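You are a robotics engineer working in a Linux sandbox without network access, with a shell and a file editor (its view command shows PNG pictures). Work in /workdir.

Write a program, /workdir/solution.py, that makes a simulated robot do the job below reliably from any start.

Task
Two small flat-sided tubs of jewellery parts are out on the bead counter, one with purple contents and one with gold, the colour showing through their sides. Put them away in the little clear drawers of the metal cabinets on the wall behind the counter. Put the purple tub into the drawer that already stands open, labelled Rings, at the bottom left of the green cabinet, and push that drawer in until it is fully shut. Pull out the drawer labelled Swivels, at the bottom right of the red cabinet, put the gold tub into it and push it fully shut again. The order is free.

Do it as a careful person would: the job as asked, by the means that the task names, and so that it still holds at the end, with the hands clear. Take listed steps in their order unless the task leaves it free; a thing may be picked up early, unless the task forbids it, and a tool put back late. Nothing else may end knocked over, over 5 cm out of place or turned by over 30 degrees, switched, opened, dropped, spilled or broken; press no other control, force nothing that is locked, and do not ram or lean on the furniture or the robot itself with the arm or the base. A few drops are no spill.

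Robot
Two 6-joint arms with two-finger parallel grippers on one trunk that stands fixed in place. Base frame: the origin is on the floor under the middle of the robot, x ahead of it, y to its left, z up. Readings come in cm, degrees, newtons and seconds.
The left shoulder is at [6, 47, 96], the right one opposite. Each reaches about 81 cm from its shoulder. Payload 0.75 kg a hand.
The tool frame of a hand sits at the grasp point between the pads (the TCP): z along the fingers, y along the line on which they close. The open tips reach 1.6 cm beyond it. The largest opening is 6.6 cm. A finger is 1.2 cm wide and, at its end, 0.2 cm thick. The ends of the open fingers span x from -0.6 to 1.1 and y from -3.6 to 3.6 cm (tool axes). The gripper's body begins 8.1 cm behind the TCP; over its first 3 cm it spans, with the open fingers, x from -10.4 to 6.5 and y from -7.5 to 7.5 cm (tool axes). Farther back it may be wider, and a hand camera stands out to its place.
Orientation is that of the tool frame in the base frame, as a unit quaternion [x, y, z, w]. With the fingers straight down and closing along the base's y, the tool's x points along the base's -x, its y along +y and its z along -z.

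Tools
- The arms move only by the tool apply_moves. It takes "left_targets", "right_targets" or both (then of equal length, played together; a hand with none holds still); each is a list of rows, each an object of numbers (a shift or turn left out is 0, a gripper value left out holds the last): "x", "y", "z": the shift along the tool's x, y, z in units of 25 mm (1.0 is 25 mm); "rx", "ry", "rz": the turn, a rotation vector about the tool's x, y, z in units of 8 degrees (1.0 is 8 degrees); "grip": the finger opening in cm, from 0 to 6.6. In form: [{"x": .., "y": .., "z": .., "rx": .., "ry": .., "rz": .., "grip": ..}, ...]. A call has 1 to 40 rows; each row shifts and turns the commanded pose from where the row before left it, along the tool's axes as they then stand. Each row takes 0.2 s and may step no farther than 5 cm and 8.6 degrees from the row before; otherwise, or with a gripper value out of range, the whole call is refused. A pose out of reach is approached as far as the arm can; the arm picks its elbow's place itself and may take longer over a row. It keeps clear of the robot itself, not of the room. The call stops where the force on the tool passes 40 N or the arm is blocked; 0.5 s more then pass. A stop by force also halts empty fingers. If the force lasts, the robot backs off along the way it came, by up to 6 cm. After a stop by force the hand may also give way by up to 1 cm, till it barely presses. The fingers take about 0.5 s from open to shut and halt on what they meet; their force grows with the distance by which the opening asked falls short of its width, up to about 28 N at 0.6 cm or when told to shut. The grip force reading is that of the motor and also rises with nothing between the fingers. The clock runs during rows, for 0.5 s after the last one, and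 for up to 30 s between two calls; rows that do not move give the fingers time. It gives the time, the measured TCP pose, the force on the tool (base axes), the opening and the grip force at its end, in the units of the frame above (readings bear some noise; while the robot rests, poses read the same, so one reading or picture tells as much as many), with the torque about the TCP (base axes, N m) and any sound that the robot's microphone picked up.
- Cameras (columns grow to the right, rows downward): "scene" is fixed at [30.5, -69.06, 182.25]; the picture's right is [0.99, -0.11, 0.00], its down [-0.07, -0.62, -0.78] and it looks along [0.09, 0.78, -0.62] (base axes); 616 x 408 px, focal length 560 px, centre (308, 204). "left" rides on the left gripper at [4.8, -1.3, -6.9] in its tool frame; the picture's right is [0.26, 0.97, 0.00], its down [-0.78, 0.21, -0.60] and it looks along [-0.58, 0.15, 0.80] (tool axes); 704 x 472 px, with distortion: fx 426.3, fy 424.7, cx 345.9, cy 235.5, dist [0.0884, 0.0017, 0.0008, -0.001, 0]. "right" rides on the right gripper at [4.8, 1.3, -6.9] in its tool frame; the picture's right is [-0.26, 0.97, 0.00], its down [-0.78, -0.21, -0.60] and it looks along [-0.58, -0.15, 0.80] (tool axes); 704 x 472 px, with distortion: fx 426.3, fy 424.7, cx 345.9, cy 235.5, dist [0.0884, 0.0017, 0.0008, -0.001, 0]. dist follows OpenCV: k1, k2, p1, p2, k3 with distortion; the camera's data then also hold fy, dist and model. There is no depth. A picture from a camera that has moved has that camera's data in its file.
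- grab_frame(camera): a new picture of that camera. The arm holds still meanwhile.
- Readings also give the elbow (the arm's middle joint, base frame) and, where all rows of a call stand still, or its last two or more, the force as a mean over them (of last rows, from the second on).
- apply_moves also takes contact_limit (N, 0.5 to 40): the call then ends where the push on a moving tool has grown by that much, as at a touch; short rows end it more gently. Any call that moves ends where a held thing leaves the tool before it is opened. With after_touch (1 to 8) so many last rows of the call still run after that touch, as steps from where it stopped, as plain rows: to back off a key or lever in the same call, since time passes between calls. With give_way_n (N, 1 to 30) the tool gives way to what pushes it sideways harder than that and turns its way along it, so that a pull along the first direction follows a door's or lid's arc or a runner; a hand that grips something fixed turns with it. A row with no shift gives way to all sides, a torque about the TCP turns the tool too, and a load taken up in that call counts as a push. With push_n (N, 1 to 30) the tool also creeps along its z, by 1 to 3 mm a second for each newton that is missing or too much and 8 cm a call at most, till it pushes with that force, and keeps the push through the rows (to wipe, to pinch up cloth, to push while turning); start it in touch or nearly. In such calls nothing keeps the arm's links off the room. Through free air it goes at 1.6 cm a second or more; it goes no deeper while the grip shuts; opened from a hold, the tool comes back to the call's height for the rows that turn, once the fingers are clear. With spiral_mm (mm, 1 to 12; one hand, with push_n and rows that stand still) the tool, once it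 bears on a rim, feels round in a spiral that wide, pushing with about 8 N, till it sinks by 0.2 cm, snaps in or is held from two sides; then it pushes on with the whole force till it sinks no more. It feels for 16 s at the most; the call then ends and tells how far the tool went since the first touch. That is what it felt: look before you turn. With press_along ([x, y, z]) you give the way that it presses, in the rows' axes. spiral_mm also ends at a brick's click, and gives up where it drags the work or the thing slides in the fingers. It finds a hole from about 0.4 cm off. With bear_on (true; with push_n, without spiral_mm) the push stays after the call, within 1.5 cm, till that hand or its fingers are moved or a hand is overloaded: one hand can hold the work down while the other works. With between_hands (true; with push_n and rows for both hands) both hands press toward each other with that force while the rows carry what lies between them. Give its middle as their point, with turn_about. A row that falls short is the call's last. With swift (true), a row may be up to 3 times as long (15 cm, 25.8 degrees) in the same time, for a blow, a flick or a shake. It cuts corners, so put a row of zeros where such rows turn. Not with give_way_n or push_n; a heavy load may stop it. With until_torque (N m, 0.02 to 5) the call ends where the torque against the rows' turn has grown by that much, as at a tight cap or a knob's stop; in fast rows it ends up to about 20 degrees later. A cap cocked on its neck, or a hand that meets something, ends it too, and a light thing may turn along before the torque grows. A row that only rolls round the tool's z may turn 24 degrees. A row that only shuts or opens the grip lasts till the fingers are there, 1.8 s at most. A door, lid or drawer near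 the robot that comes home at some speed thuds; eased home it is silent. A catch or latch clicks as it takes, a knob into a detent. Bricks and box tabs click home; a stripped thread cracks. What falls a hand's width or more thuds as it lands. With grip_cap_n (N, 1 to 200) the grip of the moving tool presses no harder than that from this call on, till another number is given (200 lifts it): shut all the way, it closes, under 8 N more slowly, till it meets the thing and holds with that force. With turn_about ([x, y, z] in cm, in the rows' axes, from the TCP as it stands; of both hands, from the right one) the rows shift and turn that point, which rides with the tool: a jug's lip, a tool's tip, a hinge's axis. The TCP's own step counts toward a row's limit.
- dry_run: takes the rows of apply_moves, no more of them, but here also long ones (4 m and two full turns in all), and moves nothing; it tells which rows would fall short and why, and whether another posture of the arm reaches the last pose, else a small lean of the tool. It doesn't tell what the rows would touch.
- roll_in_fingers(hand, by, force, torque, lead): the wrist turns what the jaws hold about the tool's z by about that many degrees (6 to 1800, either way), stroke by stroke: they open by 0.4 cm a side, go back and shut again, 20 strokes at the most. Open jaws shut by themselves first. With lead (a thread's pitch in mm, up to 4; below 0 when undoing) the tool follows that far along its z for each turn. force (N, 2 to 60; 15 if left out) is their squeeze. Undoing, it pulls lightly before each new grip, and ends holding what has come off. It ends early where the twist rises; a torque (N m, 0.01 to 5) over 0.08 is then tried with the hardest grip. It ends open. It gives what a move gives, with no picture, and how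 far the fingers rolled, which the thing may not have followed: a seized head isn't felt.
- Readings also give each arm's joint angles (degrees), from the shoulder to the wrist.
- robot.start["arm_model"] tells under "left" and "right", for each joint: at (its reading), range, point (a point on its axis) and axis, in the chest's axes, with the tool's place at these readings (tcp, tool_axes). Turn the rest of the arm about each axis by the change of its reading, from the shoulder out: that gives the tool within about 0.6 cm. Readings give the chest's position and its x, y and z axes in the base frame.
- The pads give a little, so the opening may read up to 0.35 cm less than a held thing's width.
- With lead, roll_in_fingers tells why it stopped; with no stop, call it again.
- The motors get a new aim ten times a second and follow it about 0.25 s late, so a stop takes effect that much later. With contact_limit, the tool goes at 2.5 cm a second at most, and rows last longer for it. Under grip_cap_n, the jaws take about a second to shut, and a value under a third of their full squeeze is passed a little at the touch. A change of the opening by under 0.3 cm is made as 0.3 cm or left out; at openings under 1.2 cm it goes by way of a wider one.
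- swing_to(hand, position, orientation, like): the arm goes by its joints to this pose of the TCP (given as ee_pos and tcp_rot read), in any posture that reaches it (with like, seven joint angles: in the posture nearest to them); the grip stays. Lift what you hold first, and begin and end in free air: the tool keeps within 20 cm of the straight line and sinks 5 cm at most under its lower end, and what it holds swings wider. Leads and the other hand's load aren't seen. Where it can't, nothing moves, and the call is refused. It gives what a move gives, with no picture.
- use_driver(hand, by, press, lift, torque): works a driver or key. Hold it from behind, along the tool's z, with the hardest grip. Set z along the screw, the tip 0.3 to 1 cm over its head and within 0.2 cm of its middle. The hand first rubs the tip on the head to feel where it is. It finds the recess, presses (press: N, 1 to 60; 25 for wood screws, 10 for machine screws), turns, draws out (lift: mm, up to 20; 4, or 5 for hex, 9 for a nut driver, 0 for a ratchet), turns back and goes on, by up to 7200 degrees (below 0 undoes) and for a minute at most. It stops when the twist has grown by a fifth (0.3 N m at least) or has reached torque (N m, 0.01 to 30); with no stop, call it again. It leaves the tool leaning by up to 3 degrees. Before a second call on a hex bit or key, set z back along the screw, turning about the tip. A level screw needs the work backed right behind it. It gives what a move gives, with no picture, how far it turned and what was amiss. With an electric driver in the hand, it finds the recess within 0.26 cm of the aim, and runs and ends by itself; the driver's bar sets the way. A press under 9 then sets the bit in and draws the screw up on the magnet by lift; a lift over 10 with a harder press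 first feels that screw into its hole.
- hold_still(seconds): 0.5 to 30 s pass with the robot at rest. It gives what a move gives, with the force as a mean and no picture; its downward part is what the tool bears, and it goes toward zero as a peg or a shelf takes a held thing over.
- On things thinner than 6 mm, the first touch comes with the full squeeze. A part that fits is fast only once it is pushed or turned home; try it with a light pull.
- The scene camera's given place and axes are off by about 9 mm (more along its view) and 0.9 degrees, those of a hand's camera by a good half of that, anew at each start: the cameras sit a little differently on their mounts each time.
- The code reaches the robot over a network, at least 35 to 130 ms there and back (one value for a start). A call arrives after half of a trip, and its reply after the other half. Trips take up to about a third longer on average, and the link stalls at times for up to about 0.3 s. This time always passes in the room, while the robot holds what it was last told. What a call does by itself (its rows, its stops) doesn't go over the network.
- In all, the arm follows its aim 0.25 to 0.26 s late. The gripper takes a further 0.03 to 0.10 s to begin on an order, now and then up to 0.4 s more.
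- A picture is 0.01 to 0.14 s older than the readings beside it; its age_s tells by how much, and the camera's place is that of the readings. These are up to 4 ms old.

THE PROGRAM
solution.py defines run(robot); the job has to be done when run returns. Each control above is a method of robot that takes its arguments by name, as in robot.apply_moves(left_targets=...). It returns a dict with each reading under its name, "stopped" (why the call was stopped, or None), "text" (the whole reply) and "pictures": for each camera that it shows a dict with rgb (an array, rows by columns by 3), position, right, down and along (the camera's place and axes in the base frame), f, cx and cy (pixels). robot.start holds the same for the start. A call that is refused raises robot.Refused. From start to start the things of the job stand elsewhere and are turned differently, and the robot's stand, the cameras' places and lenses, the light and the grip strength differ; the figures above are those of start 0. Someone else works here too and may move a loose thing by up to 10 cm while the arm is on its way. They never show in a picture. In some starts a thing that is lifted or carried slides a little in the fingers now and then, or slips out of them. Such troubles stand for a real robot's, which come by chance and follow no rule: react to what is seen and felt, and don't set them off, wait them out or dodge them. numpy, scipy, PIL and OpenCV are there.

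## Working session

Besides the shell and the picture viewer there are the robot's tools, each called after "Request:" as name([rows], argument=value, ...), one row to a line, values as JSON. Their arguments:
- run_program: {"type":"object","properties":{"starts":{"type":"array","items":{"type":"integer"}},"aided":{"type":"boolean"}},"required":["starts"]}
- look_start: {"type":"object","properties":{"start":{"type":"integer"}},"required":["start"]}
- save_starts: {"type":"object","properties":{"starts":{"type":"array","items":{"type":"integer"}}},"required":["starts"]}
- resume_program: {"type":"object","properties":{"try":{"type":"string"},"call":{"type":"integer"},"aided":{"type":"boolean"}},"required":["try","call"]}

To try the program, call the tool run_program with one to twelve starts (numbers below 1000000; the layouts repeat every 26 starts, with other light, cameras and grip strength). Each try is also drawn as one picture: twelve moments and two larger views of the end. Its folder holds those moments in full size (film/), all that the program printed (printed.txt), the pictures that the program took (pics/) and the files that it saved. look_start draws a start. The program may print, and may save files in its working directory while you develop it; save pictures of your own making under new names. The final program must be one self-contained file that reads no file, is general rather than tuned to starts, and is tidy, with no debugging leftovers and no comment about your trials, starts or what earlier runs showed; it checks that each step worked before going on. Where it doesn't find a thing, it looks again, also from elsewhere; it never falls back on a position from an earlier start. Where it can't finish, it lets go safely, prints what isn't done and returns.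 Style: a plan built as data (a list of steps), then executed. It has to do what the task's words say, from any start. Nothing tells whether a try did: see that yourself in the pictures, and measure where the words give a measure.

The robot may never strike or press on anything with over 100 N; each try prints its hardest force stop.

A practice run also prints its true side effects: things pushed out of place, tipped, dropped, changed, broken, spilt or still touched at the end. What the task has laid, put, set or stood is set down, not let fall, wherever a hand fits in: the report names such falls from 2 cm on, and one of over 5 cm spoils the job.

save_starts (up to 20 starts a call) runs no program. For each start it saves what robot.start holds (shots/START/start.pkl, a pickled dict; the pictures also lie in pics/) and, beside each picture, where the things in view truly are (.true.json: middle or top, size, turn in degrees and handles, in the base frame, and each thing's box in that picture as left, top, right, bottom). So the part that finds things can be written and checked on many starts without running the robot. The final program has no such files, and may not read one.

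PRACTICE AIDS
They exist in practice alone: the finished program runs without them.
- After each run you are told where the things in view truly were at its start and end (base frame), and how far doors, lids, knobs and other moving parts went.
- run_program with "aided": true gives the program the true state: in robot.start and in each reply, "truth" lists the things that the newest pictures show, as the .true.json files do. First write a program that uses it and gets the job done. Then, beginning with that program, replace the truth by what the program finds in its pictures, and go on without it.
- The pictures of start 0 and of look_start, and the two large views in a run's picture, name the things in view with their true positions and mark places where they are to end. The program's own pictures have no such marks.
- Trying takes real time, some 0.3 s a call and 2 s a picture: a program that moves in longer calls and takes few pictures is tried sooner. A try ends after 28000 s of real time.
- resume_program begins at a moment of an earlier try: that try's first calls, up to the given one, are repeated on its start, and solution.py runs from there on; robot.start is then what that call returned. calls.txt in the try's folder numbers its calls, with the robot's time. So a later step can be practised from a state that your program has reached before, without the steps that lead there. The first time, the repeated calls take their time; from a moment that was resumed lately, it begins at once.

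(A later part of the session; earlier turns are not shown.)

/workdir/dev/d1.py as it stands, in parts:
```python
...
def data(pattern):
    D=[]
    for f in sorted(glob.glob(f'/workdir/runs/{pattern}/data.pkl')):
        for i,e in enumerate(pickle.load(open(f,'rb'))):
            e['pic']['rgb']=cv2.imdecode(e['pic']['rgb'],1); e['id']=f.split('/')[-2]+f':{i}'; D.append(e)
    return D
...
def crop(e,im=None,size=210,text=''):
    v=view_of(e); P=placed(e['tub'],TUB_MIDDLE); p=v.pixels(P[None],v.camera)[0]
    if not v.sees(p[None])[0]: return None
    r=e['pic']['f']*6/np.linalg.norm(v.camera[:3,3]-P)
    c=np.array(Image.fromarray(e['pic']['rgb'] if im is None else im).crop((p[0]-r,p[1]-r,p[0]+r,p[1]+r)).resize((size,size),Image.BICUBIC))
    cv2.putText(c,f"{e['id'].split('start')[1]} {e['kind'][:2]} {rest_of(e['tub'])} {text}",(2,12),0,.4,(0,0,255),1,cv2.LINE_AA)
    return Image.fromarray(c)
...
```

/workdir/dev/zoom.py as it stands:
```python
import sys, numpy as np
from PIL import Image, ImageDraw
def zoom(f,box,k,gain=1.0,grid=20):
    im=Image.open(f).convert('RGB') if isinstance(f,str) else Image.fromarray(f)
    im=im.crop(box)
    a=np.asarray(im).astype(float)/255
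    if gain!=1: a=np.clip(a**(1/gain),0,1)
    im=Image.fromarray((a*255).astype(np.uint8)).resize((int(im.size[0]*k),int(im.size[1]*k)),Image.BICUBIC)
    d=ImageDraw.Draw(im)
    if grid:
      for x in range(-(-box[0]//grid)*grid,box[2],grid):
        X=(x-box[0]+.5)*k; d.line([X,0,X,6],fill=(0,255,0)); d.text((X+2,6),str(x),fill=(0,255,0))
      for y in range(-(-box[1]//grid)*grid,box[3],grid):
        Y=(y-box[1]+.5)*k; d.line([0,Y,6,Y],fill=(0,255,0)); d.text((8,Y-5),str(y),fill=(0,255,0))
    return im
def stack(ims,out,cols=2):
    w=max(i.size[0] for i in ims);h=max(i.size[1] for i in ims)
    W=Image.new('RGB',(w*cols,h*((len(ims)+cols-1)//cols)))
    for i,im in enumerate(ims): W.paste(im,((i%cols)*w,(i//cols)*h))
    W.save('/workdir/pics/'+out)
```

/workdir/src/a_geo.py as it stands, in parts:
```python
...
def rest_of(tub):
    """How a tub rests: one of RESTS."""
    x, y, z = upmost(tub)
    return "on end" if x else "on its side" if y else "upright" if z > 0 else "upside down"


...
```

```bash
cd /workdir; cat src/e_job.py; cat src/z_dev.py
```

```text
# ---------------------------------------------------------------- the steps

class Job:
    """The steps of the plan. Each checks its own outcome and raises Trouble if it is wrong."""

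    def __init__(self, robot):
        self.robot, self.room = robot, Room()
        self.arms = [Arm(robot, side) for side in ("left", "right")]
        self.working = self.scene_camera = None
        self.lifted, self.stowed = set(), set()

    # ---- looking

    def scene(self):
        view = View(self.robot.grab_frame(camera="scene")["pictures"]["scene"])
        if self.scene_camera is not None:
            view.camera = self.scene_camera
        return view

    def survey(self):
        """Find the cabinets, in the scene picture or else with a hand; that fixes the room frame."""
        scene = self.scene()
        self.scene_camera = scene.room_camera(self.room.outs, aim=0.6)
        if self.scene_camera is not None:
            shift = offset(scene.camera, self.scene_camera)[:3] * (0.5, 1, 0)
        else:
            shift = self.survey_by_hand()
            self.scene_camera = shifted(scene.camera, shift)
        for arm in self.arms:
            arm.error[6:] = shift

    def survey_by_hand(self):
        for y, arm in itertools.product((25, 12), self.arms):
            side, start = np.sign(arm.shoulder[1]), arm.read()
            lookout = arm.joints_for(pointing(-side * 15, 70, at=(44, side * y, 124)))
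            arm.follow(joint_path(start, lookout))
            view = arm.view()
            camera = view.room_camera(self.room.outs, aim=2.0)
            arm.follow(joint_path(lookout, start))
            if camera is not None:
                return offset(view.camera, camera)[:3] * Y
        raise Trouble("the cabinets are not in view")

    def measure(self, arm, view, drawer):
        """Locate a hand by the cabinets and measure a drawer. Tells whether the picture served."""
        outs = self.room.outs
        out = arm.locate(view, outs, drawer)
        if out is not None and drawer and arm.held is None:
            rough = view.drawer_out(drawer)
            if rough is None:
                return False
            if abs(rough - out) > 0.3:
                out = arm.locate(view, {**outs, drawer: rough}, drawer)
        if out is not None and drawer:
            outs[drawer] = float(np.clip(out, 0, TRAVEL))
        return out is not None

    def look(self, arm, drawer=None):
        """Take a picture and measure it; if it does not serve, look again from farther back."""
        for _ in range(3):
            view = arm.view()
            if self.measure(arm, view, drawer):
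                return view
            arm.line(arm.above(shifted(arm.tool(), -2.5 * X), 2))
        raise Trouble(f"the {arm.side} camera does not make out the cabinets")

    def face(self, arm, drawer):
        """Bring a hand to where it overlooks a drawer, or the nearest place it reaches, and look."""
        self.make_room(arm)
        toward = np.sign(arm.shoulder[1] + arm.error[7] - DRAWER_Y[drawer])
        for aside in range(0, 60, 4):
            at = (50, DRAWER_Y[drawer] + toward * aside, 113)
            for heading in (0, 8, 16):
                goal = pointing(-toward * heading, 66, at=at)
                if arm.reaches(goal, slack=5):
                    self.travel(arm, goal)
                    return self.look(arm, drawer if aside < 10 else None)
        raise Trouble(f"the {arm.side} arm cannot face the cabinets")

    def views_of_counter(self):
        """The scene camera's picture, and then the hands' pictures from one place after another."""
        yield self.scene()
        for x, y in itertools.product((37, 48), (7, -7, 21)):
            arm = self.nearest(y)
            self.ready(arm)
            heading = np.degrees(np.arctan2(y - arm.shoulder[1] - arm.error[7], x)) / 2
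            goal = arm.above(pointing(heading, 38, at=(x, y, 100)), 14)
            if arm.reaches(goal):
                self.travel(arm, goal)
                yield arm.view()
                yield self.scene()

    def find(self, colour):
        """The pose of the tub of this colour on the counter."""
        for count, view in enumerate(self.views_of_counter()):
            seen = self.room.take_in(view, afresh=count == 0)
            colours = [view.colour(tub) for tub in seen]
            if colours.count(colour) == 1:
                return seen[colours.index(colour)]
            if colours.count(None) == 1 and colour not in colours and len(seen) + len(self.stowed) == 2:
                return seen[colours.index(None)]
        raise Trouble(f"the {colour} tub is nowhere to be seen upright on the counter")

    # ---- moving about

    def nearest(self, y):
        return min(self.arms, key=lambda arm: abs(arm.shoulder[1] + arm.error[7] - y))

    def other(self, arm):
        return self.arms[arm is self.arms[0]]

    def travel(self, arm, goal):
        travel(arm, arm.joints_for(goal), self.room, self.other(arm))

    def park(self, arm):
        """Fold an arm back over its own side, unless it is there."""
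        joints = arm.read()
        if abs(joints[0]) > 12 or arm.tool()[0, 3] > 36:
            travel(arm, np.r_[0, -22, 85, 0, 100, joints[5]], self.room, self.other(arm))

    def make_room(self, arm):
        self.park(self.other(arm))
        self.working = arm

    def ready(self, arm):
        """Clear the way for an arm, and locate its hand if that has not been done."""
        self.make_room(arm)
        if not arm.located:
            self.face(arm, "Rings")

    def rest(self):
        for arm in self.arms:
            self.park(arm)

    # ---- tubs

    def choose(self, tub, drawer):
        """The best grasp of a tub, and where to set it down if it cannot go straight to the drawer.

        A tipped tub is righted by quarter turns: first onto its end, and from there onto its bottom.
        """
        arms, room, rest = self.arms, self.room, rest_of(tub)
        placing = {(arm, style): best_placing(arm, hold(style), drawer, room.outs[drawer])[1]
                   for arm in arms for style in STOWING_STYLES}

        def stowing(tub):
            return [grasp._replace(cost=grasp.cost + placing[grasp.arm, grasp.style])
                    for grasp in grasps(arms, tub, room, STOWING_STYLES)]

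        def from_lid_side(tub):
            return [grasp for grasp in grasps(arms, tub, room, TURNING_STYLES) if grasp.held[2, 2] < -0.6]

        def least(options):
            return lambda spot: min((grasp.cost for grasp in options(spot)), default=np.inf)

        movable = grasps(arms, tub, room, MOVING_STYLES)
        if rest == "upright":
            direct, cost = stowing(tub), least(stowing)(tub)
            choice = None
            if cost > min(placing.values()) + 1.0:
                choice = best_move(movable, tub, room, "upright", least(stowing), cost - 0.8)
            if choice is None and cost < np.inf:
                choice = min(direct, key=lambda grasp: grasp.cost), None
        elif rest == "on end":
            choice = (best_move(from_lid_side(tub), tub, room, "upright", least(stowing))
                      or best_move(movable, tub, room, rest, least(from_lid_side)))
        else:
            turnable = grasps(arms, tub, room, TURNING_STYLES)
            choice = (best_move(turnable, tub, room, "on end", least(from_lid_side))
                      or best_move(movable, tub, room, rest,
                                   least(lambda spot: grasps(arms, spot, room, TURNING_STYLES))))
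        if choice is None:
            raise Trouble("the tub is out of reach")
        return choice

    def pick(self, colour, drawer):
        """Take a tub off the counter. Gives the arm, and where to stand the tub first, if need be."""
        tub = self.find(colour)
        for _ in range(8):
            grasp, spot = self.choose(tub, drawer)
            arm = grasp.arm
            self.ready(arm)
            if distance(arm.tool(), arm.above(grasp.tool, 12)) > 3 or arm.opening() < WIDE - 0.2 \
                    or np.linalg.norm(offset(arm.tool(), grasp.tool)[3:]) > 25:
                arm.grip(WIDE)
                self.travel(arm, arm.above(grasp.tool, 12))
                view = arm.view()
                near = [new for new in self.room.take_in(view) if distance(new, tub) < 3]
                tub = near[0] if near else self.find(colour)
                continue
            if self.take(grasp, colour):
                return arm, spot
            tub = self.find(colour)
        raise Trouble(f"the {colour} tub could not be taken")

    def take(self, grasp, colour):
        """Come down on a tub, watching it, grip it and lift it. Tells whether it was still there."""
        arm, tool = grasp.arm, grasp.tool
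        for _ in range(4):
            arm.settle(shifted(tool, 3.5 * Z), within=(0.2, 0.2, 0.5))
            tub = arm.view().tub_near(tool @ grasp.held)
            if tub is None:
                arm.line(arm.above(tool, 12))
                return False
            change = offset(tool @ grasp.held, tub)
            tool = tub @ np.linalg.inv(grasp.held)
            if np.abs(change[:3]).max() < 0.5 and abs(change[5]) < 4:
                break
        arm.line(shifted(tool, 0.6 * Z), step=0.8)
        arm.settle(tool, within=(0.2, 0.2, 0.2))
        arm.grip(0)
        self.lifted.add(colour)
        if not arm.grips(grasp.held):
            raise Trouble(f"the fingers closed to {arm.opening():.1f} cm, not on the {colour} tub")
        arm.held = np.linalg.inv(arm.tool()) @ tub
        self.room.forget(tub)
        arm.line(shifted(tool, 4 * Z), step=1.0)
        arm.line(arm.above(tool, 12))
        if rest_of(tub) == "upright":
            view = arm.view()
            self.check_hold(arm, view)
            if view.colour(arm.tool() @ arm.held) not in (colour, None):
                raise Trouble(f"the tub in the hand is not the {colour} one")
        return True

    def check_hold(self, arm, view):
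        """Measure how the tub lies in the fingers now."""
        held = arm.held_tub(view, arm.held) if arm.grips(arm.held) else None
        if held is None:
            raise Trouble("the tub is not in the fingers as it should be")
        arm.held = held

    def set_down(self, arm, spot):
        """Stand the held tub on the counter at this pose, and let go."""
        self.travel(arm, arm.above(spot @ np.linalg.inv(arm.held), 12))
        arm.line(shifted(spot @ np.linalg.inv(arm.held), 4 * Z))
        if (np.linalg.inv(arm.held) @ arm.mount)[2, 3] > 4:
            held = arm.held_tub(arm.view(), arm.held)
            arm.held = arm.held if held is None else held
        tool = spot @ np.linalg.inv(arm.held)
        arm.line(shifted(tool, 1.0 * Z), step=1.0)
        arm.line(shifted(tool, -0.5 * Z), step=0.4, touching=True)
        self.let_go(arm, WIDE)
        arm.line(shifted(tool, 4 * Z), step=1.0)
        arm.line(arm.above(tool, 12))

    def let_go(self, arm, opening):
        arm.grip(opening)
        arm.held = None

    def stow(self, colour, drawer):
        """Put a tub into an open drawer."""
        if colour in self.lifted and self.lies_in(self.nearest(DRAWER_Y[drawer]), drawer):
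            return self.stowed.add(colour)
        for _ in range(6):
            arm, spot = self.pick(colour, drawer)
            if spot is None:
                break
            self.set_down(arm, spot)
        else:
            raise Trouble(f"no arm can take the {colour} tub to its drawer")
        self.face(arm, drawer)
        for height in (6.5, 3.0):
            tool = self.placing(arm, drawer)
            arm.settle(over_drawer(arm, tool, height), within=(0.3, 0.15, 0.6))
            view = arm.view()
            self.check_hold(arm, view)
            arm.locate(view, self.room.outs, drawer, 0.1)
        tool = self.placing(arm, drawer)
        arm.settle(over_drawer(arm, tool, 1.2), within=(0.3, 0.12, 0.5))
        arm.line(shifted(tool, -0.2 * Z), step=0.4, touching=True)
        self.let_go(arm, RELEASE)
        arm.line(shifted(tool, 3 * Z - 1.5 * X), step=0.8)
        arm.grip(WIDE)
        if not self.lies_in(arm, drawer):
            raise Trouble(f"the {colour} tub is not seen lying in the {drawer} drawer")
        self.stowed.add(colour)

    def placing(self, arm, drawer):
        tool, _ = best_placing(arm, arm.held, drawer, self.room.outs[drawer])
        if tool is None:
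            raise Trouble("the tub lies badly in the fingers")
        return tool

    def lies_in(self, arm, drawer):
        """Whether a tub lies flat in an open drawer."""
        view = self.face(arm, drawer)
        middle = (FRONT_X - self.room.outs[drawer] + 6, DRAWER_Y[drawer], FLOOR_Z + TUB_HEIGHT)
        tub, fit = view.fit_lid(pose(middle), spread(1.2, 0.4, 0.25, 2, 2, 5), view.camera)
        self.fit = fit
        return fit.count > 50 and fit.share > 0.72 and slant(tub) < 10

    # ---- drawers

    def pull(self, drawer):
        """Pinch a drawer's handle by its ends and draw the drawer out."""
        arm = self.nearest(DRAWER_Y[drawer])
        self.face(arm, drawer)
        bar, end = HANDLE_X - self.room.outs[drawer], HANDLE_X - TRAVEL + 0.2
        if bar - end > 0.6:
            at = runway(arm, drawer, (0.4, 0, TIP_Z - 0.8), HANDLE_Z, (bar, end - 2.5), skew_cost=0.03)
            arm.grip(4.8)
            arm.line(shifted(at(bar - 5), 4 * Z))
            self.look(arm, drawer)
            arm.settle(at(bar - 2.2), within=(0.4, 0.15, 0.2))
            arm.locate(arm.view(), self.room.outs)
            arm.settle(at(bar - 0.6), within=(0.3, 0.2, 0.2))
            arm.settle(at(bar), within=(0.15, 0.25, 0.25))
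            arm.grip(0, grip_cap_n=15)
            if abs(arm.opening() - 2 * HANDLE_HALF[1]) > 0.6:
                raise Trouble(f"the fingers closed to {arm.opening():.1f} cm, not on the handle")
            self.room.outs[drawer] = HANDLE_X - end
            arm.line(at(end + 1.5), step=0.8)
            arm.line(at(end), step=0.4, touching=True)
            arm.grip(4.8, grip_cap_n=200)
            arm.line(at(end - 2.5), step=1.0)
            arm.line(shifted(at(end - 2.5), 8 * Z))
            self.face(arm, drawer)
        if self.room.outs[drawer] < TRAVEL - 0.9:
            raise Trouble(f"the {drawer} drawer is only {self.room.outs[drawer]:.1f} cm out")

    def shut(self, drawer):
        """Push a drawer home with the closed fingertips on its label."""
        arm = self.nearest(DRAWER_Y[drawer])
        self.face(arm, drawer)
        front = FRONT_X - self.room.outs[drawer]
        at = runway(arm, drawer, (FINGER[0, 2], 0, TIP_Z), LABEL_Z + 0.4, (front - 2, FRONT_X + 0.6), skew_cost=0.005)
        arm.grip(0)
        arm.line(shifted(at(front - 2), 4 * Z))
        arm.settle(at(front - 1.5), within=(0.5, 0.4, 0.4))
        for beyond in (0.2, 0.45, 0.7):
            arm.line(at(FRONT_X - 1.2), step=0.6)
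            arm.line(at(FRONT_X + beyond), step=0.12, touching=True)
            self.room.outs[drawer] = 0.0
            arm.line(shifted(at(FRONT_X - 4), 2 * Z), step=1.2)
            self.look(arm, drawer)
            if self.room.outs[drawer] < 0.12:
                arm.line(shifted(at(FRONT_X - 10), 7 * Z))
                arm.grip(WIDE)
                return
        raise Trouble(f"the {drawer} drawer still stands {self.room.outs[drawer]:.1f} cm out")

    def recover(self):
        """After a trouble, stand a held tub on the counter and take the working hand back."""
        arm = self.working
        if arm is None:
            return
        if arm.held is not None and arm.grips(arm.held):
            arm.line(arm.above(arm.tool(), max(1.0, RIM_Z + 8 - arm.tool()[2, 3])))
            self.set_down(arm, self.spot_for_held(arm))
            return
        in_drawer = arm.tool()[0, 3] > FRONT_X - TRAVEL - 3
        arm.held = None
        arm.grip(RELEASE if in_drawer else WIDE, grip_cap_n=200)
        if in_drawer:
            arm.line(shifted(arm.tool(), 2.5 * Z - 2.5 * X), step=1.0)
        arm.line(arm.above(arm.tool(), 5), step=1.0)
        arm.grip(WIDE)

    def spot_for_held(self, arm):
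        """A free place where this arm can set down the tub that it holds, upright if it can."""
        self.room.take_in(self.scene())
        grasp = Grasp(0, arm, arm.tool(), arm.held, None)
        for rest in RESTS:
            move = best_move([grasp], grasp.tool @ arm.held, self.room, rest, lambda spot: 0)
            if move is not None:
                return move[1]
        raise Trouble("there is no free place for the tub")


TRIES = 6
PLAN = [
    ("find the cabinets", Job.survey),
    ("put the purple tub into the Rings drawer", Job.stow, "purple", "Rings"),
    ("shut the Rings drawer", Job.shut, "Rings"),
    ("pull out the Swivels drawer", Job.pull, "Swivels"),
    ("put the gold tub into the Swivels drawer", Job.stow, "gold", "Swivels"),
    ("shut the Swivels drawer", Job.shut, "Swivels"),
    ("take the hands clear", Job.rest),
]


def carry_out(job, words, step, *arguments):
    """Run one step of the plan, trying again after a trouble. Tells whether it is done."""
    for _ in range(TRIES):
        try:
            step(job, *arguments)
            return True
        except (Trouble, job.robot.Refused) as trouble:
            print(f"Trying to {words}: {trouble}.")
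        for _ in range(2):
            try:
                job.recover()
                break
            except (Trouble, job.robot.Refused) as trouble:
                print(f"Letting go and backing off: {trouble}.")
    return False


def run(robot):
    job = Job(robot)
    for index, entry in enumerate(PLAN):
        if not carry_out(job, *entry):
            print("Not done:", "; ".join(words for words, *_ in PLAN[index:]) + ".")
            return
    print("Both tubs are put away and both drawers are shut.")


# ======== development harness
import pickle, time, functools, traceback
np.set_printoptions(precision=2, suppress=True, linewidth=200)
LOG, OUT, DEPTH, ROBOT = [], open("dev.txt", "w"), [0], [None]
def say(*a): print(" " * DEPTH[0], *a, file=OUT, flush=True)
def brief(T): return f"{T[:3,3]} h{heading_of(T):.0f} s{slant(T):.0f}"
def wrap(cls, name, after=None, enter=False):
    f = getattr(cls, name)
    @functools.wraps(f)
    def g(self, *a, **k):
        if enter: say(">", name, *[x.side if isinstance(x, Arm) else x for x in a if isinstance(x, (str, Arm))]); DEPTH[0] += 1
        before = self.tool() if isinstance(self, Arm) else None
        try: r = f(self, *a, **k)
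        except Trouble as e:
            if enter: say("! ", e)
            raise
        finally:
            if enter: DEPTH[0] -= 1
        if after: after(self, r, before, *a, **k)
        return r
    setattr(cls, name, g); return g
def a_view(s, v, b):
    v.index = len(LOG); LOG.append(dict(pic=v.picture, tool=s.tool(), mount=s.mount, op=s.opening(), held=s.held, side=s.side, outs=None, tub=None))
def a_locate(s, r, b, v, outs, drawer=None, unsure=0):
    LOG[v.index].update(tool=s.tool(), outs=dict(outs, **({drawer: r} if drawer and r is not None else {})))
    say(f"#{v.index} t{s.reply['t']:.0f} locate {drawer} {r if r is None else round(r,2)} n{s.fit.count} {s.fit.share:.2f} corr {offset(b, s.tool())}")
def a_held(s, r, b, v, guess):
    LOG[v.index].update(held=r if r is not None else guess)
    say(f"#{v.index} held n{s.fit.count} {s.fit.share:.2f} change {s.fit.change} op {s.opening()}")
def a_lid(s, r, b, guess, prior, camera):
    if not IN[0] and camera is s.camera:
        if hasattr(s, "index"): LOG[s.index].update(tub=r[0])
        say(f"#{getattr(s,'index','')} lid n{r[1].count} {r[1].share:.2f} change {r[1].change} at {brief(r[0])}")
IN = [0]
_tubs = View.tubs
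def tubs(s):
    IN[0] = 1; r = _tubs(s); IN[0] = 0
    if not hasattr(s, "index"): s.index = len(LOG); LOG.append(dict(pic=s.picture, tool=s.camera, mount=np.eye(4), op=None, held=None, side="scene", outs=None, tub=None))
    say(f"#{s.index} {LOG[s.index]['side']} tubs", *[f"{brief(t)} {s.colour(t)}" for t in r]); return r
View.tubs = tubs
wrap(Arm, "view", a_view); wrap(Arm, "locate", a_locate); wrap(Arm, "held_tub", a_held); wrap(View, "fit_lid", a_lid)
wrap(Arm, "settle", lambda s, r, b, goal, **k: say(f"settle miss {offset(s.tool(), goal)}") if np.abs(offset(s.tool(), goal)[:3]).max() > .25 else None)
wrap(Arm, "line", lambda s, r, b, goal, step=0, touching=False: touching and say(f"touch miss {offset(s.tool(), goal)} F {s.reply[s.side+'_wrist_force']} tip {placed(s.tool(), np.array([0,0,TIP_Z]))}" + (f" tub {brief(s.tool() @ s.held)} low {placed(s.tool() @ s.held, TUB_CORNERS)[:,2].min():.2f}" if s.held is not None else "")))
wrap(Arm, "grip", lambda s, r, b, o, **k: o < 6 and say(f"grip {o} -> {s.opening()} {s.reply[s.side+'_grip_force']}N moved {offset(b, s.tool())[:3]}", *[l for l in s.reply['text'].splitlines() if 'sound' in l or 'heard' in l]))
wrap(Job, "choose", lambda s, r, b, *a: say(f"choose {r[0].arm.side} style {r[0].style} h{heading_of(r[0].tool):.0f} cost {r[0].cost:.2f}", "" if r[1] is None else "STAGE " + brief(r[1])))
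for n in ("find", "take", "set_down", "recover", "lies_in"): wrap(Job, n, enter=True)
W = {n: wrap(Job, n, enter=True) for n in {f.__name__ for w, f, *a in PLAN}}
PLAN = [(w, W[f.__name__], *a) for w, f, *a in PLAN]
wrap(View, "drawer_out", lambda s, r, b, d: say(f"   scan {r}") if r is None else None)
_run = run
class Spy:
    def __init__(s, r): s.r = r; s.start = r.start; s.Refused = r.Refused; s.yr = None; s.last = {}
    def grab_frame(s, **k):
        g = s.r.grab_frame(**k)
        for t in g.get("truth", []):
            if t["name"] == "rings drawer": s.yr = t["centre"][1]
        for t in g.get("truth", []):
            if s.yr is not None and t["name"].split()[0] in ("rings", "swivels") and "compart" not in t["name"]:
                o = f"{t['now']}" if "now" in t else f"{np.array(t['centre']) - s.yr * Y} yaw {t['yaw']} tilt {t.get('tilt')}"
                if s.last.get(t["name"]) != o: say("   TRUE", t["name"], o)
                s.last[t["name"]] = o
        return g
    def apply_moves(s, **k):
        r = s.r.apply_moves(**k)
        if r["stopped"]: say("STOP", r["stopped"][:150], r["left_wrist_force"], r["right_wrist_force"])
        for l in r["text"].splitlines():
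            if not l.startswith(("t:", "left", "right", "chest", "stopped", "stops so far")): say("TEXT", l[:200])
        return r
def run(robot):
    try: _run(Spy(robot))
    finally:
        for e in LOG:
            e["pic"] = dict(e["pic"], rgb=cv2.imencode(".png", np.asarray(e["pic"]["rgb"]))[1])
        pickle.dump(LOG, open("log.pkl", "wb"))
```

```bash
cd /workdir; cat dev/lib.py dev/d1.py dev/collect.py dev/sub.py dev/ev.sh; ls dev runs
```

```text
import pickle,time,json,glob,sys
from zoom import *
for f in sorted(glob.glob('/workdir/src/[a-w]_*.py')): exec(compile(open(f).read(),f,'exec'))
np.set_printoptions(precision=2,suppress=True,linewidth=170)
def truth(n):
    out={}
    for f in glob.glob(f'/workdir/shots/{n}/pics/*.true.json'):
        T=json.load(open(f)); T=T if isinstance(T,list) else T['things']
        out.update({t['name']:t for t in T})
    return out
def start(n): return pickle.load(open(f'/workdir/shots/{n}/start.pkl','rb'))
def overlay(v,pts,gain=1.4,col=(0,255,0),im=None):
    if im is None:
        im=((np.asarray(v.picture['rgb'])/255.)**(1/gain)*255).astype(np.uint8); im[v.free==0]=im[v.free==0]*.7
    for p in pts[v.sees(pts)]: cv2.circle(im,tuple((p*16).astype(int).tolist()),14,col,-1,cv2.LINE_AA,4)
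    return im
def shown(edges,cam):
    f=np.einsum("nij,nj->ni",edges["faces"],cam[:3,3]-edges["point"])>0
    return edges[f[:,0]!=f[:,1]]
from lib import *
def data(pattern):
    D=[]
    for f in sorted(glob.glob(f'/workdir/runs/{pattern}/data.pkl')):
        for i,e in enumerate(pickle.load(open(f,'rb'))):
            e['pic']['rgb']=cv2.imdecode(e['pic']['rgb'],1); e['id']=f.split('/')[-2]+f':{i}'; D.append(e)
    return D
def view_of(e):
    v=View(e['pic']); v.camera=e['camera']; v.free=np.unpackbits(e['free'])[:v.free.size].reshape(v.free.shape); return v
def crop(e,im=None,size=210,text=''):
    v=view_of(e); P=placed(e['tub'],TUB_MIDDLE); p=v.pixels(P[None],v.camera)[0]
    if not v.sees(p[None])[0]: return None
    r=e['pic']['f']*6/np.linalg.norm(v.camera[:3,3]-P)
    c=np.array(Image.fromarray(e['pic']['rgb'] if im is None else im).crop((p[0]-r,p[1]-r,p[0]+r,p[1]+r)).resize((size,size),Image.BICUBIC))
    cv2.putText(c,f"{e['id'].split('start')[1]} {e['kind'][:2]} {rest_of(e['tub'])} {text}",(2,12),0,.4,(0,0,255),1,cv2.LINE_AA)
    return Image.fromarray(c)
if __name__=='__main__':
    ims=[crop(e) for e in data(sys.argv[1]) if rest_of(e['tub'])!='upright']
    ims=[i for i in ims if i is not None]; k=int(sys.argv[2]) if len(sys.argv)>2 else 1
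    stack(ims[::k][:30],'m.png',6)

# ---- data collection on tipped tubs
DATA = []
_near = View.tub_near
def run(robot):
    spy = Spy(robot); job = Job(spy); job.survey(); room = job.room
    seed = int(abs(robot.start["pictures"]["scene"]["position"][0]) * 100); rng = np.random.default_rng(seed)
    TR = {}
    g0 = spy.grab_frame
    def grab(**k):
        g = g0(**k)
        for t in g["truth"]: TR[t["name"]] = t
        return g
    spy.grab_frame = grab
    def truly(tub, name):
        t = TR[name]; c = np.array(t["centre"]) - spy.yr * Y
        return with_point_at(tub, TUB_MIDDLE, np.r_[c[:2], placed(tub, TUB_MIDDLE)[2]])
    state = {}
    def keep(view, kind):
        DATA.append(dict(pic=dict(view.picture, rgb=cv2.imencode(".png", np.asarray(view.picture["rgb"]))[1]), camera=view.camera, free=np.packbits(view.free), kind=kind,
                         tub=truly(state["tub"], state["name"]), truth=dict(TR[state["name"]]), colour=state["colour"], yr=spy.yr, others=dict(TR)))
    def near(view, guess):
        keep(view, "near")
        return _near(view, guess) if rest_of(guess) == "upright" else guess
    View.tub_near = near
    def pictures(name, rest):
        tub = state["tub"]
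        for k in range(3):
            x, y = np.clip(tub[:2, 3] + rng.uniform(-10, 10, 2), (33, -12), (48, 24)); a = job.nearest(y); job.ready(a)
            heading = np.degrees(np.arctan2(y - a.shoulder[1] - a.error[7], x)) / 2
            goal = a.above(pointing(heading, 38, at=(x, y, 100)), 14)
            if a.reaches(goal): job.travel(a, goal); v = a.view(); keep(v, "search")
        keep(job.scene(), "scene")
        say("STATE", rest, brief(tub), "truly", TR[name]["centre"], spy.yr, TR[name]["yaw"], TR[name]["tilt"], TR[name]["foot_top_z"])
    try:
        tubs = {c: job.find(c) for c in ("gold", "purple")}
        for colour, name in (("gold", "swivels tub"), ("purple", "rings tub")):
            tub = tubs[colour]; state.update(name=name, colour=colour, tub=tub)
            seq = SEQ[colour]
            try:
                for rest, then in zip(seq, seq[1:] + [None]):
                    def options(tub, rest):
                        THIN[0] = rest == "on its side"
                        found = grasps(job.arms, tub, room, TURNING_STYLES); THIN[0] = False
                        return [g for g in found if rest != "upside down" or g.held[2, 2] > 0.5]
                    on = lambda spot: rng.uniform(0, 0.3) + (0 if then is None else min([g.cost for g in options(spot, then)], default=np.inf))
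                    move = best_move(options(tub, rest), tub, room, rest, on)
                    if move is None: say("no move", rest); break
                    grasp, spot = move; arm = grasp.arm
                    job.ready(arm); arm.grip(WIDE); job.travel(arm, arm.above(grasp.tool, 12)); keep(arm.view(), "hover")
                    if not job.take(grasp, colour): say("lost"); break
                    job.set_down(arm, spot); state["tub"] = spot
                    pictures(name, rest)
                    state["tub"] = tub = truly(spot, name)
                room.tubs.append(tub)
            except Trouble as e:
                say("TROUBLE", e); job.recover(); job.rest(); job.scene(); t = TR[name]; h = t["foot_top_z"][1] - 86
                rest = "on end" if h > 5.5 else "on its side" if h > 4 else "upright" if t["tilt"] < 90 else "upside down"
                state["tub"] = resting(rest, t["centre"][0], t["centre"][1] - spy.yr, t["yaw"] + 90); n = len(DATA)
                pictures(name, "FELL " + rest); room.tubs.append(state["tub"])
                for e in DATA[n:]: e["fell"] = True
    finally:
        pickle.dump(DATA, open("data.pkl", "wb"))
THIN = [False]
_hold = hold
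def hold(style, up=Z, heading=0):
    if not THIN[0]: return _hold(style, up, heading)
    along = np.cross(Z, up)
    top = pose(TUB_MIDDLE + up * TUB_SIZE / 2, np.array([along, Z, up]).T @ turn("z", heading))
    return np.linalg.inv(top @ with_point_at(pointing(0, style[0]), GRIP_POINT, -1.1 * X - Z))
SEQ = {"gold": ["on end", "on its side", "on end", "upside down"], "purple": ["on end", "on its side"]}
def sub(path, pairs):
    path='/workdir/src/'+path
    s=open(path).read()
    for a,b in pairs:
        assert s.count(a)==1,(path,a,s.count(a))
        s=s.replace(a,b)
    open(path,'w').write(s)
def between(path, first, after, new):
    """replace from the text first up to (not including) the text after"""
    path='/workdir/src/'+path
    s=open(path).read()
    assert s.count(first)==1,(first,s.count(first))
    i=s.index(first); j=len(s) if after is None else s.index(after,i+1)
    open(path,'w').write(s[:i]+new+s[j:])
#!/bin/bash
# events of a run
for d in /workdir/runs/$1_*; do echo "== $(basename $d) $(grep -o '^ *#[0-9]* t[0-9]*' $d/dev.txt | tail -1)"; grep -n "STOP\|TEXT\|STAGE\|scan None\|locate [A-Za-z]* None" $d/dev.txt | cut -c1-130; grep -v "Both tubs" $d/printed.txt | cut -c1-200; done
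dev:
ba0.py
ba1.py
base.py
c2.py
chk.py
collect.py
d1.py
e1.py
e2.py
e3.py
ev.sh
fing0.py
k1.py
k2.py
lib.py
mont.py
res1.pkl
sub.py
t0.py
t1.py
t10.py
t11.py
t12.py
t13.py
t2.py
t3.py
t4.py
t5.py
t6.py
t7.py
t8.py
t9.py
v1.py
v2.py
v3.py
v4.py
v5.py
vis.py
x1.py
zoom.py

runs:
002_start1
004_start8
005_start4
006_start4
007_start18
007_start2
007_start5
007_start9
008_start18
008_start5
008_start6
008_start9
009_start5
010_start1
010_start9
011_start14
011_start21
011_start24
011_start4
012_start0
012_start10
012_start11
012_start12
012_start13
012_start21
012_start3
012_start7
013_start11
014_start12
015_start0
015_start11
015_start18
015_start22
015_start28
015_start33
```

```bash
cd /workdir/dev; export OMP_NUM_THREADS=1; cat > d2.py <<'E'
from d1 import *
D=data('01[45]*')
from collections import Counter
print(Counter((e['colour'],rest_of(e['tub']),e['kind']) for e in D))
ims=[crop(e,size=250) for e in D if rest_of(e['tub'])!='upright' and e['colour']==sys.argv[1] and e['kind'] in sys.argv[3].split(',')]
ims=[i for i in ims if i is not None]; k=int(sys.argv[2]); print(len(ims))
stack(ims[::k][:24],'m.png',6)
E
python d2.py purple 1 search,hover,near
```

```text
Counter({('gold', 'on end', 'search'): 27, ('purple', 'on end', 'search'): 19, ('gold', 'on its side', 'search'): 12, ('gold', 'upside down', 'search'): 12, ('gold', 'on end', 'scene'): 9, ('gold', 'on end', 'hover'): 8, ('gold', 'on end', 'near'): 8, ('purple', 'on end', 'scene'): 7, ('purple', 'upright', 'hover'): 6, ('purple', 'upright', 'near'): 6, ('purple', 'on end', 'hover'): 6, ('purple', 'on end', 'near'): 6, ('gold', 'upright', 'hover'): 6, ('gold', 'upright', 'near'): 6, ('purple', 'upright', 'search'): 6, ('gold', 'on its side', 'scene'): 4, ('gold', 'on its side', 'hover'): 4, ('gold', 'on its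 side', 'near'): 4, ('gold', 'upside down', 'scene'): 4, ('purple', 'on its side', 'search'): 3, ('purple', 'upside down', 'search'): 2, ('purple', 'upright', 'scene'): 2, ('purple', 'upside down', 'scene'): 1, ('purple', 'upside down', 'hover'): 1, ('purple', 'upside down', 'near'): 1, ('purple', 'on its side', 'scene'): 1})
38
```

View /workdir/pics/m.png

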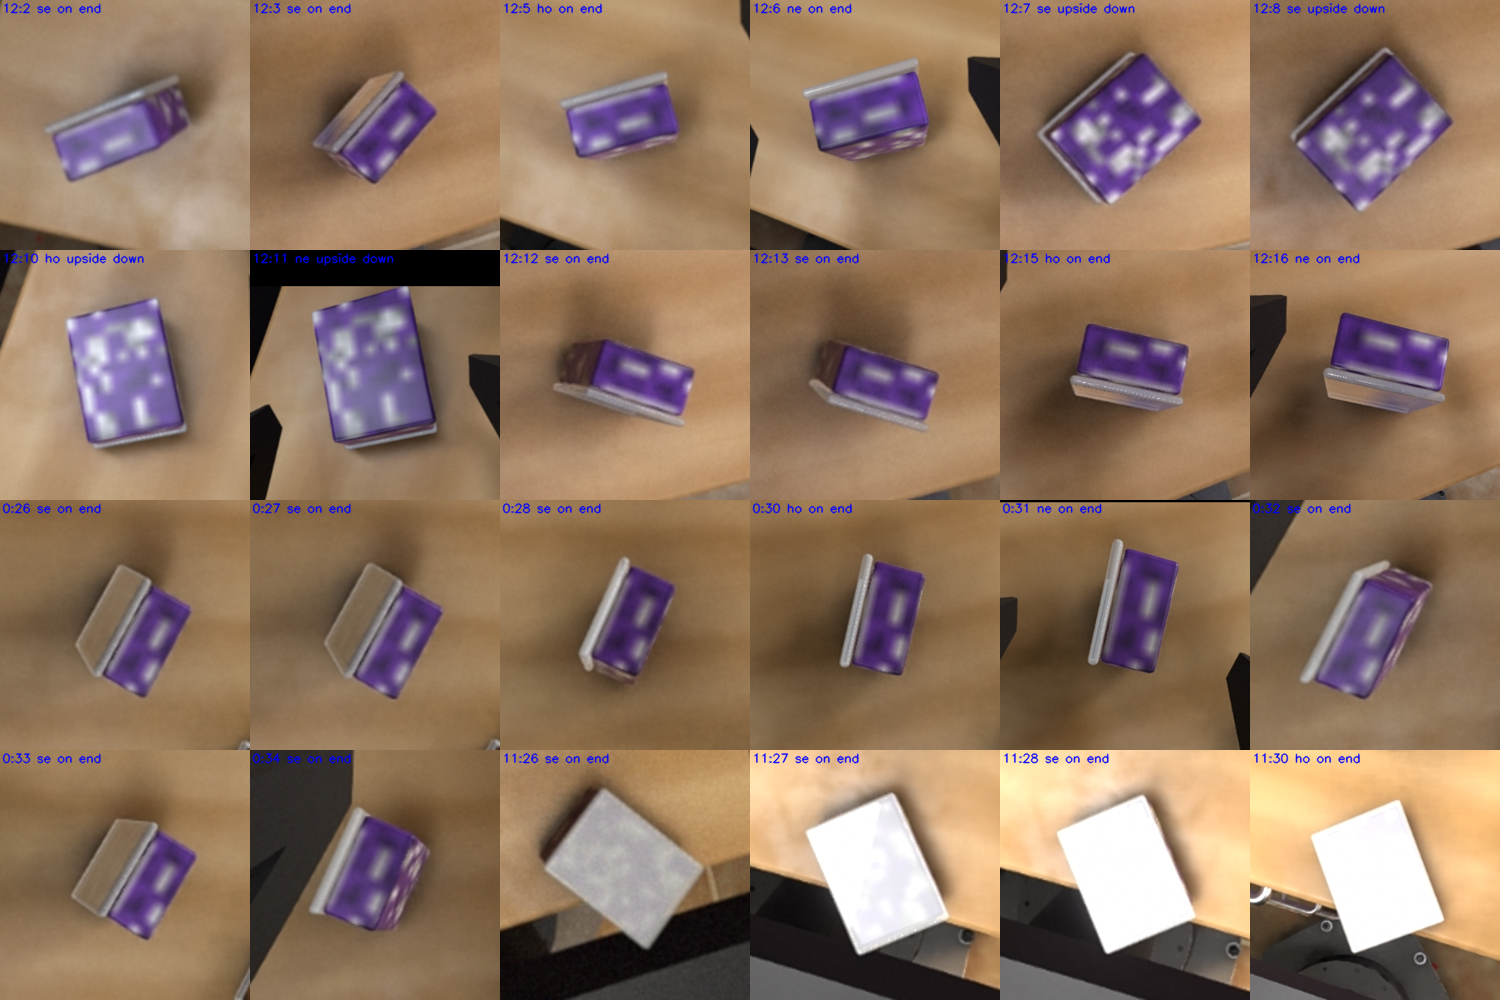

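```bash
cd /workdir/dev; export OMP_NUM_THREADS=1; python d2.py gold 3 search,hover,near | tail -1
```

```text
72
```

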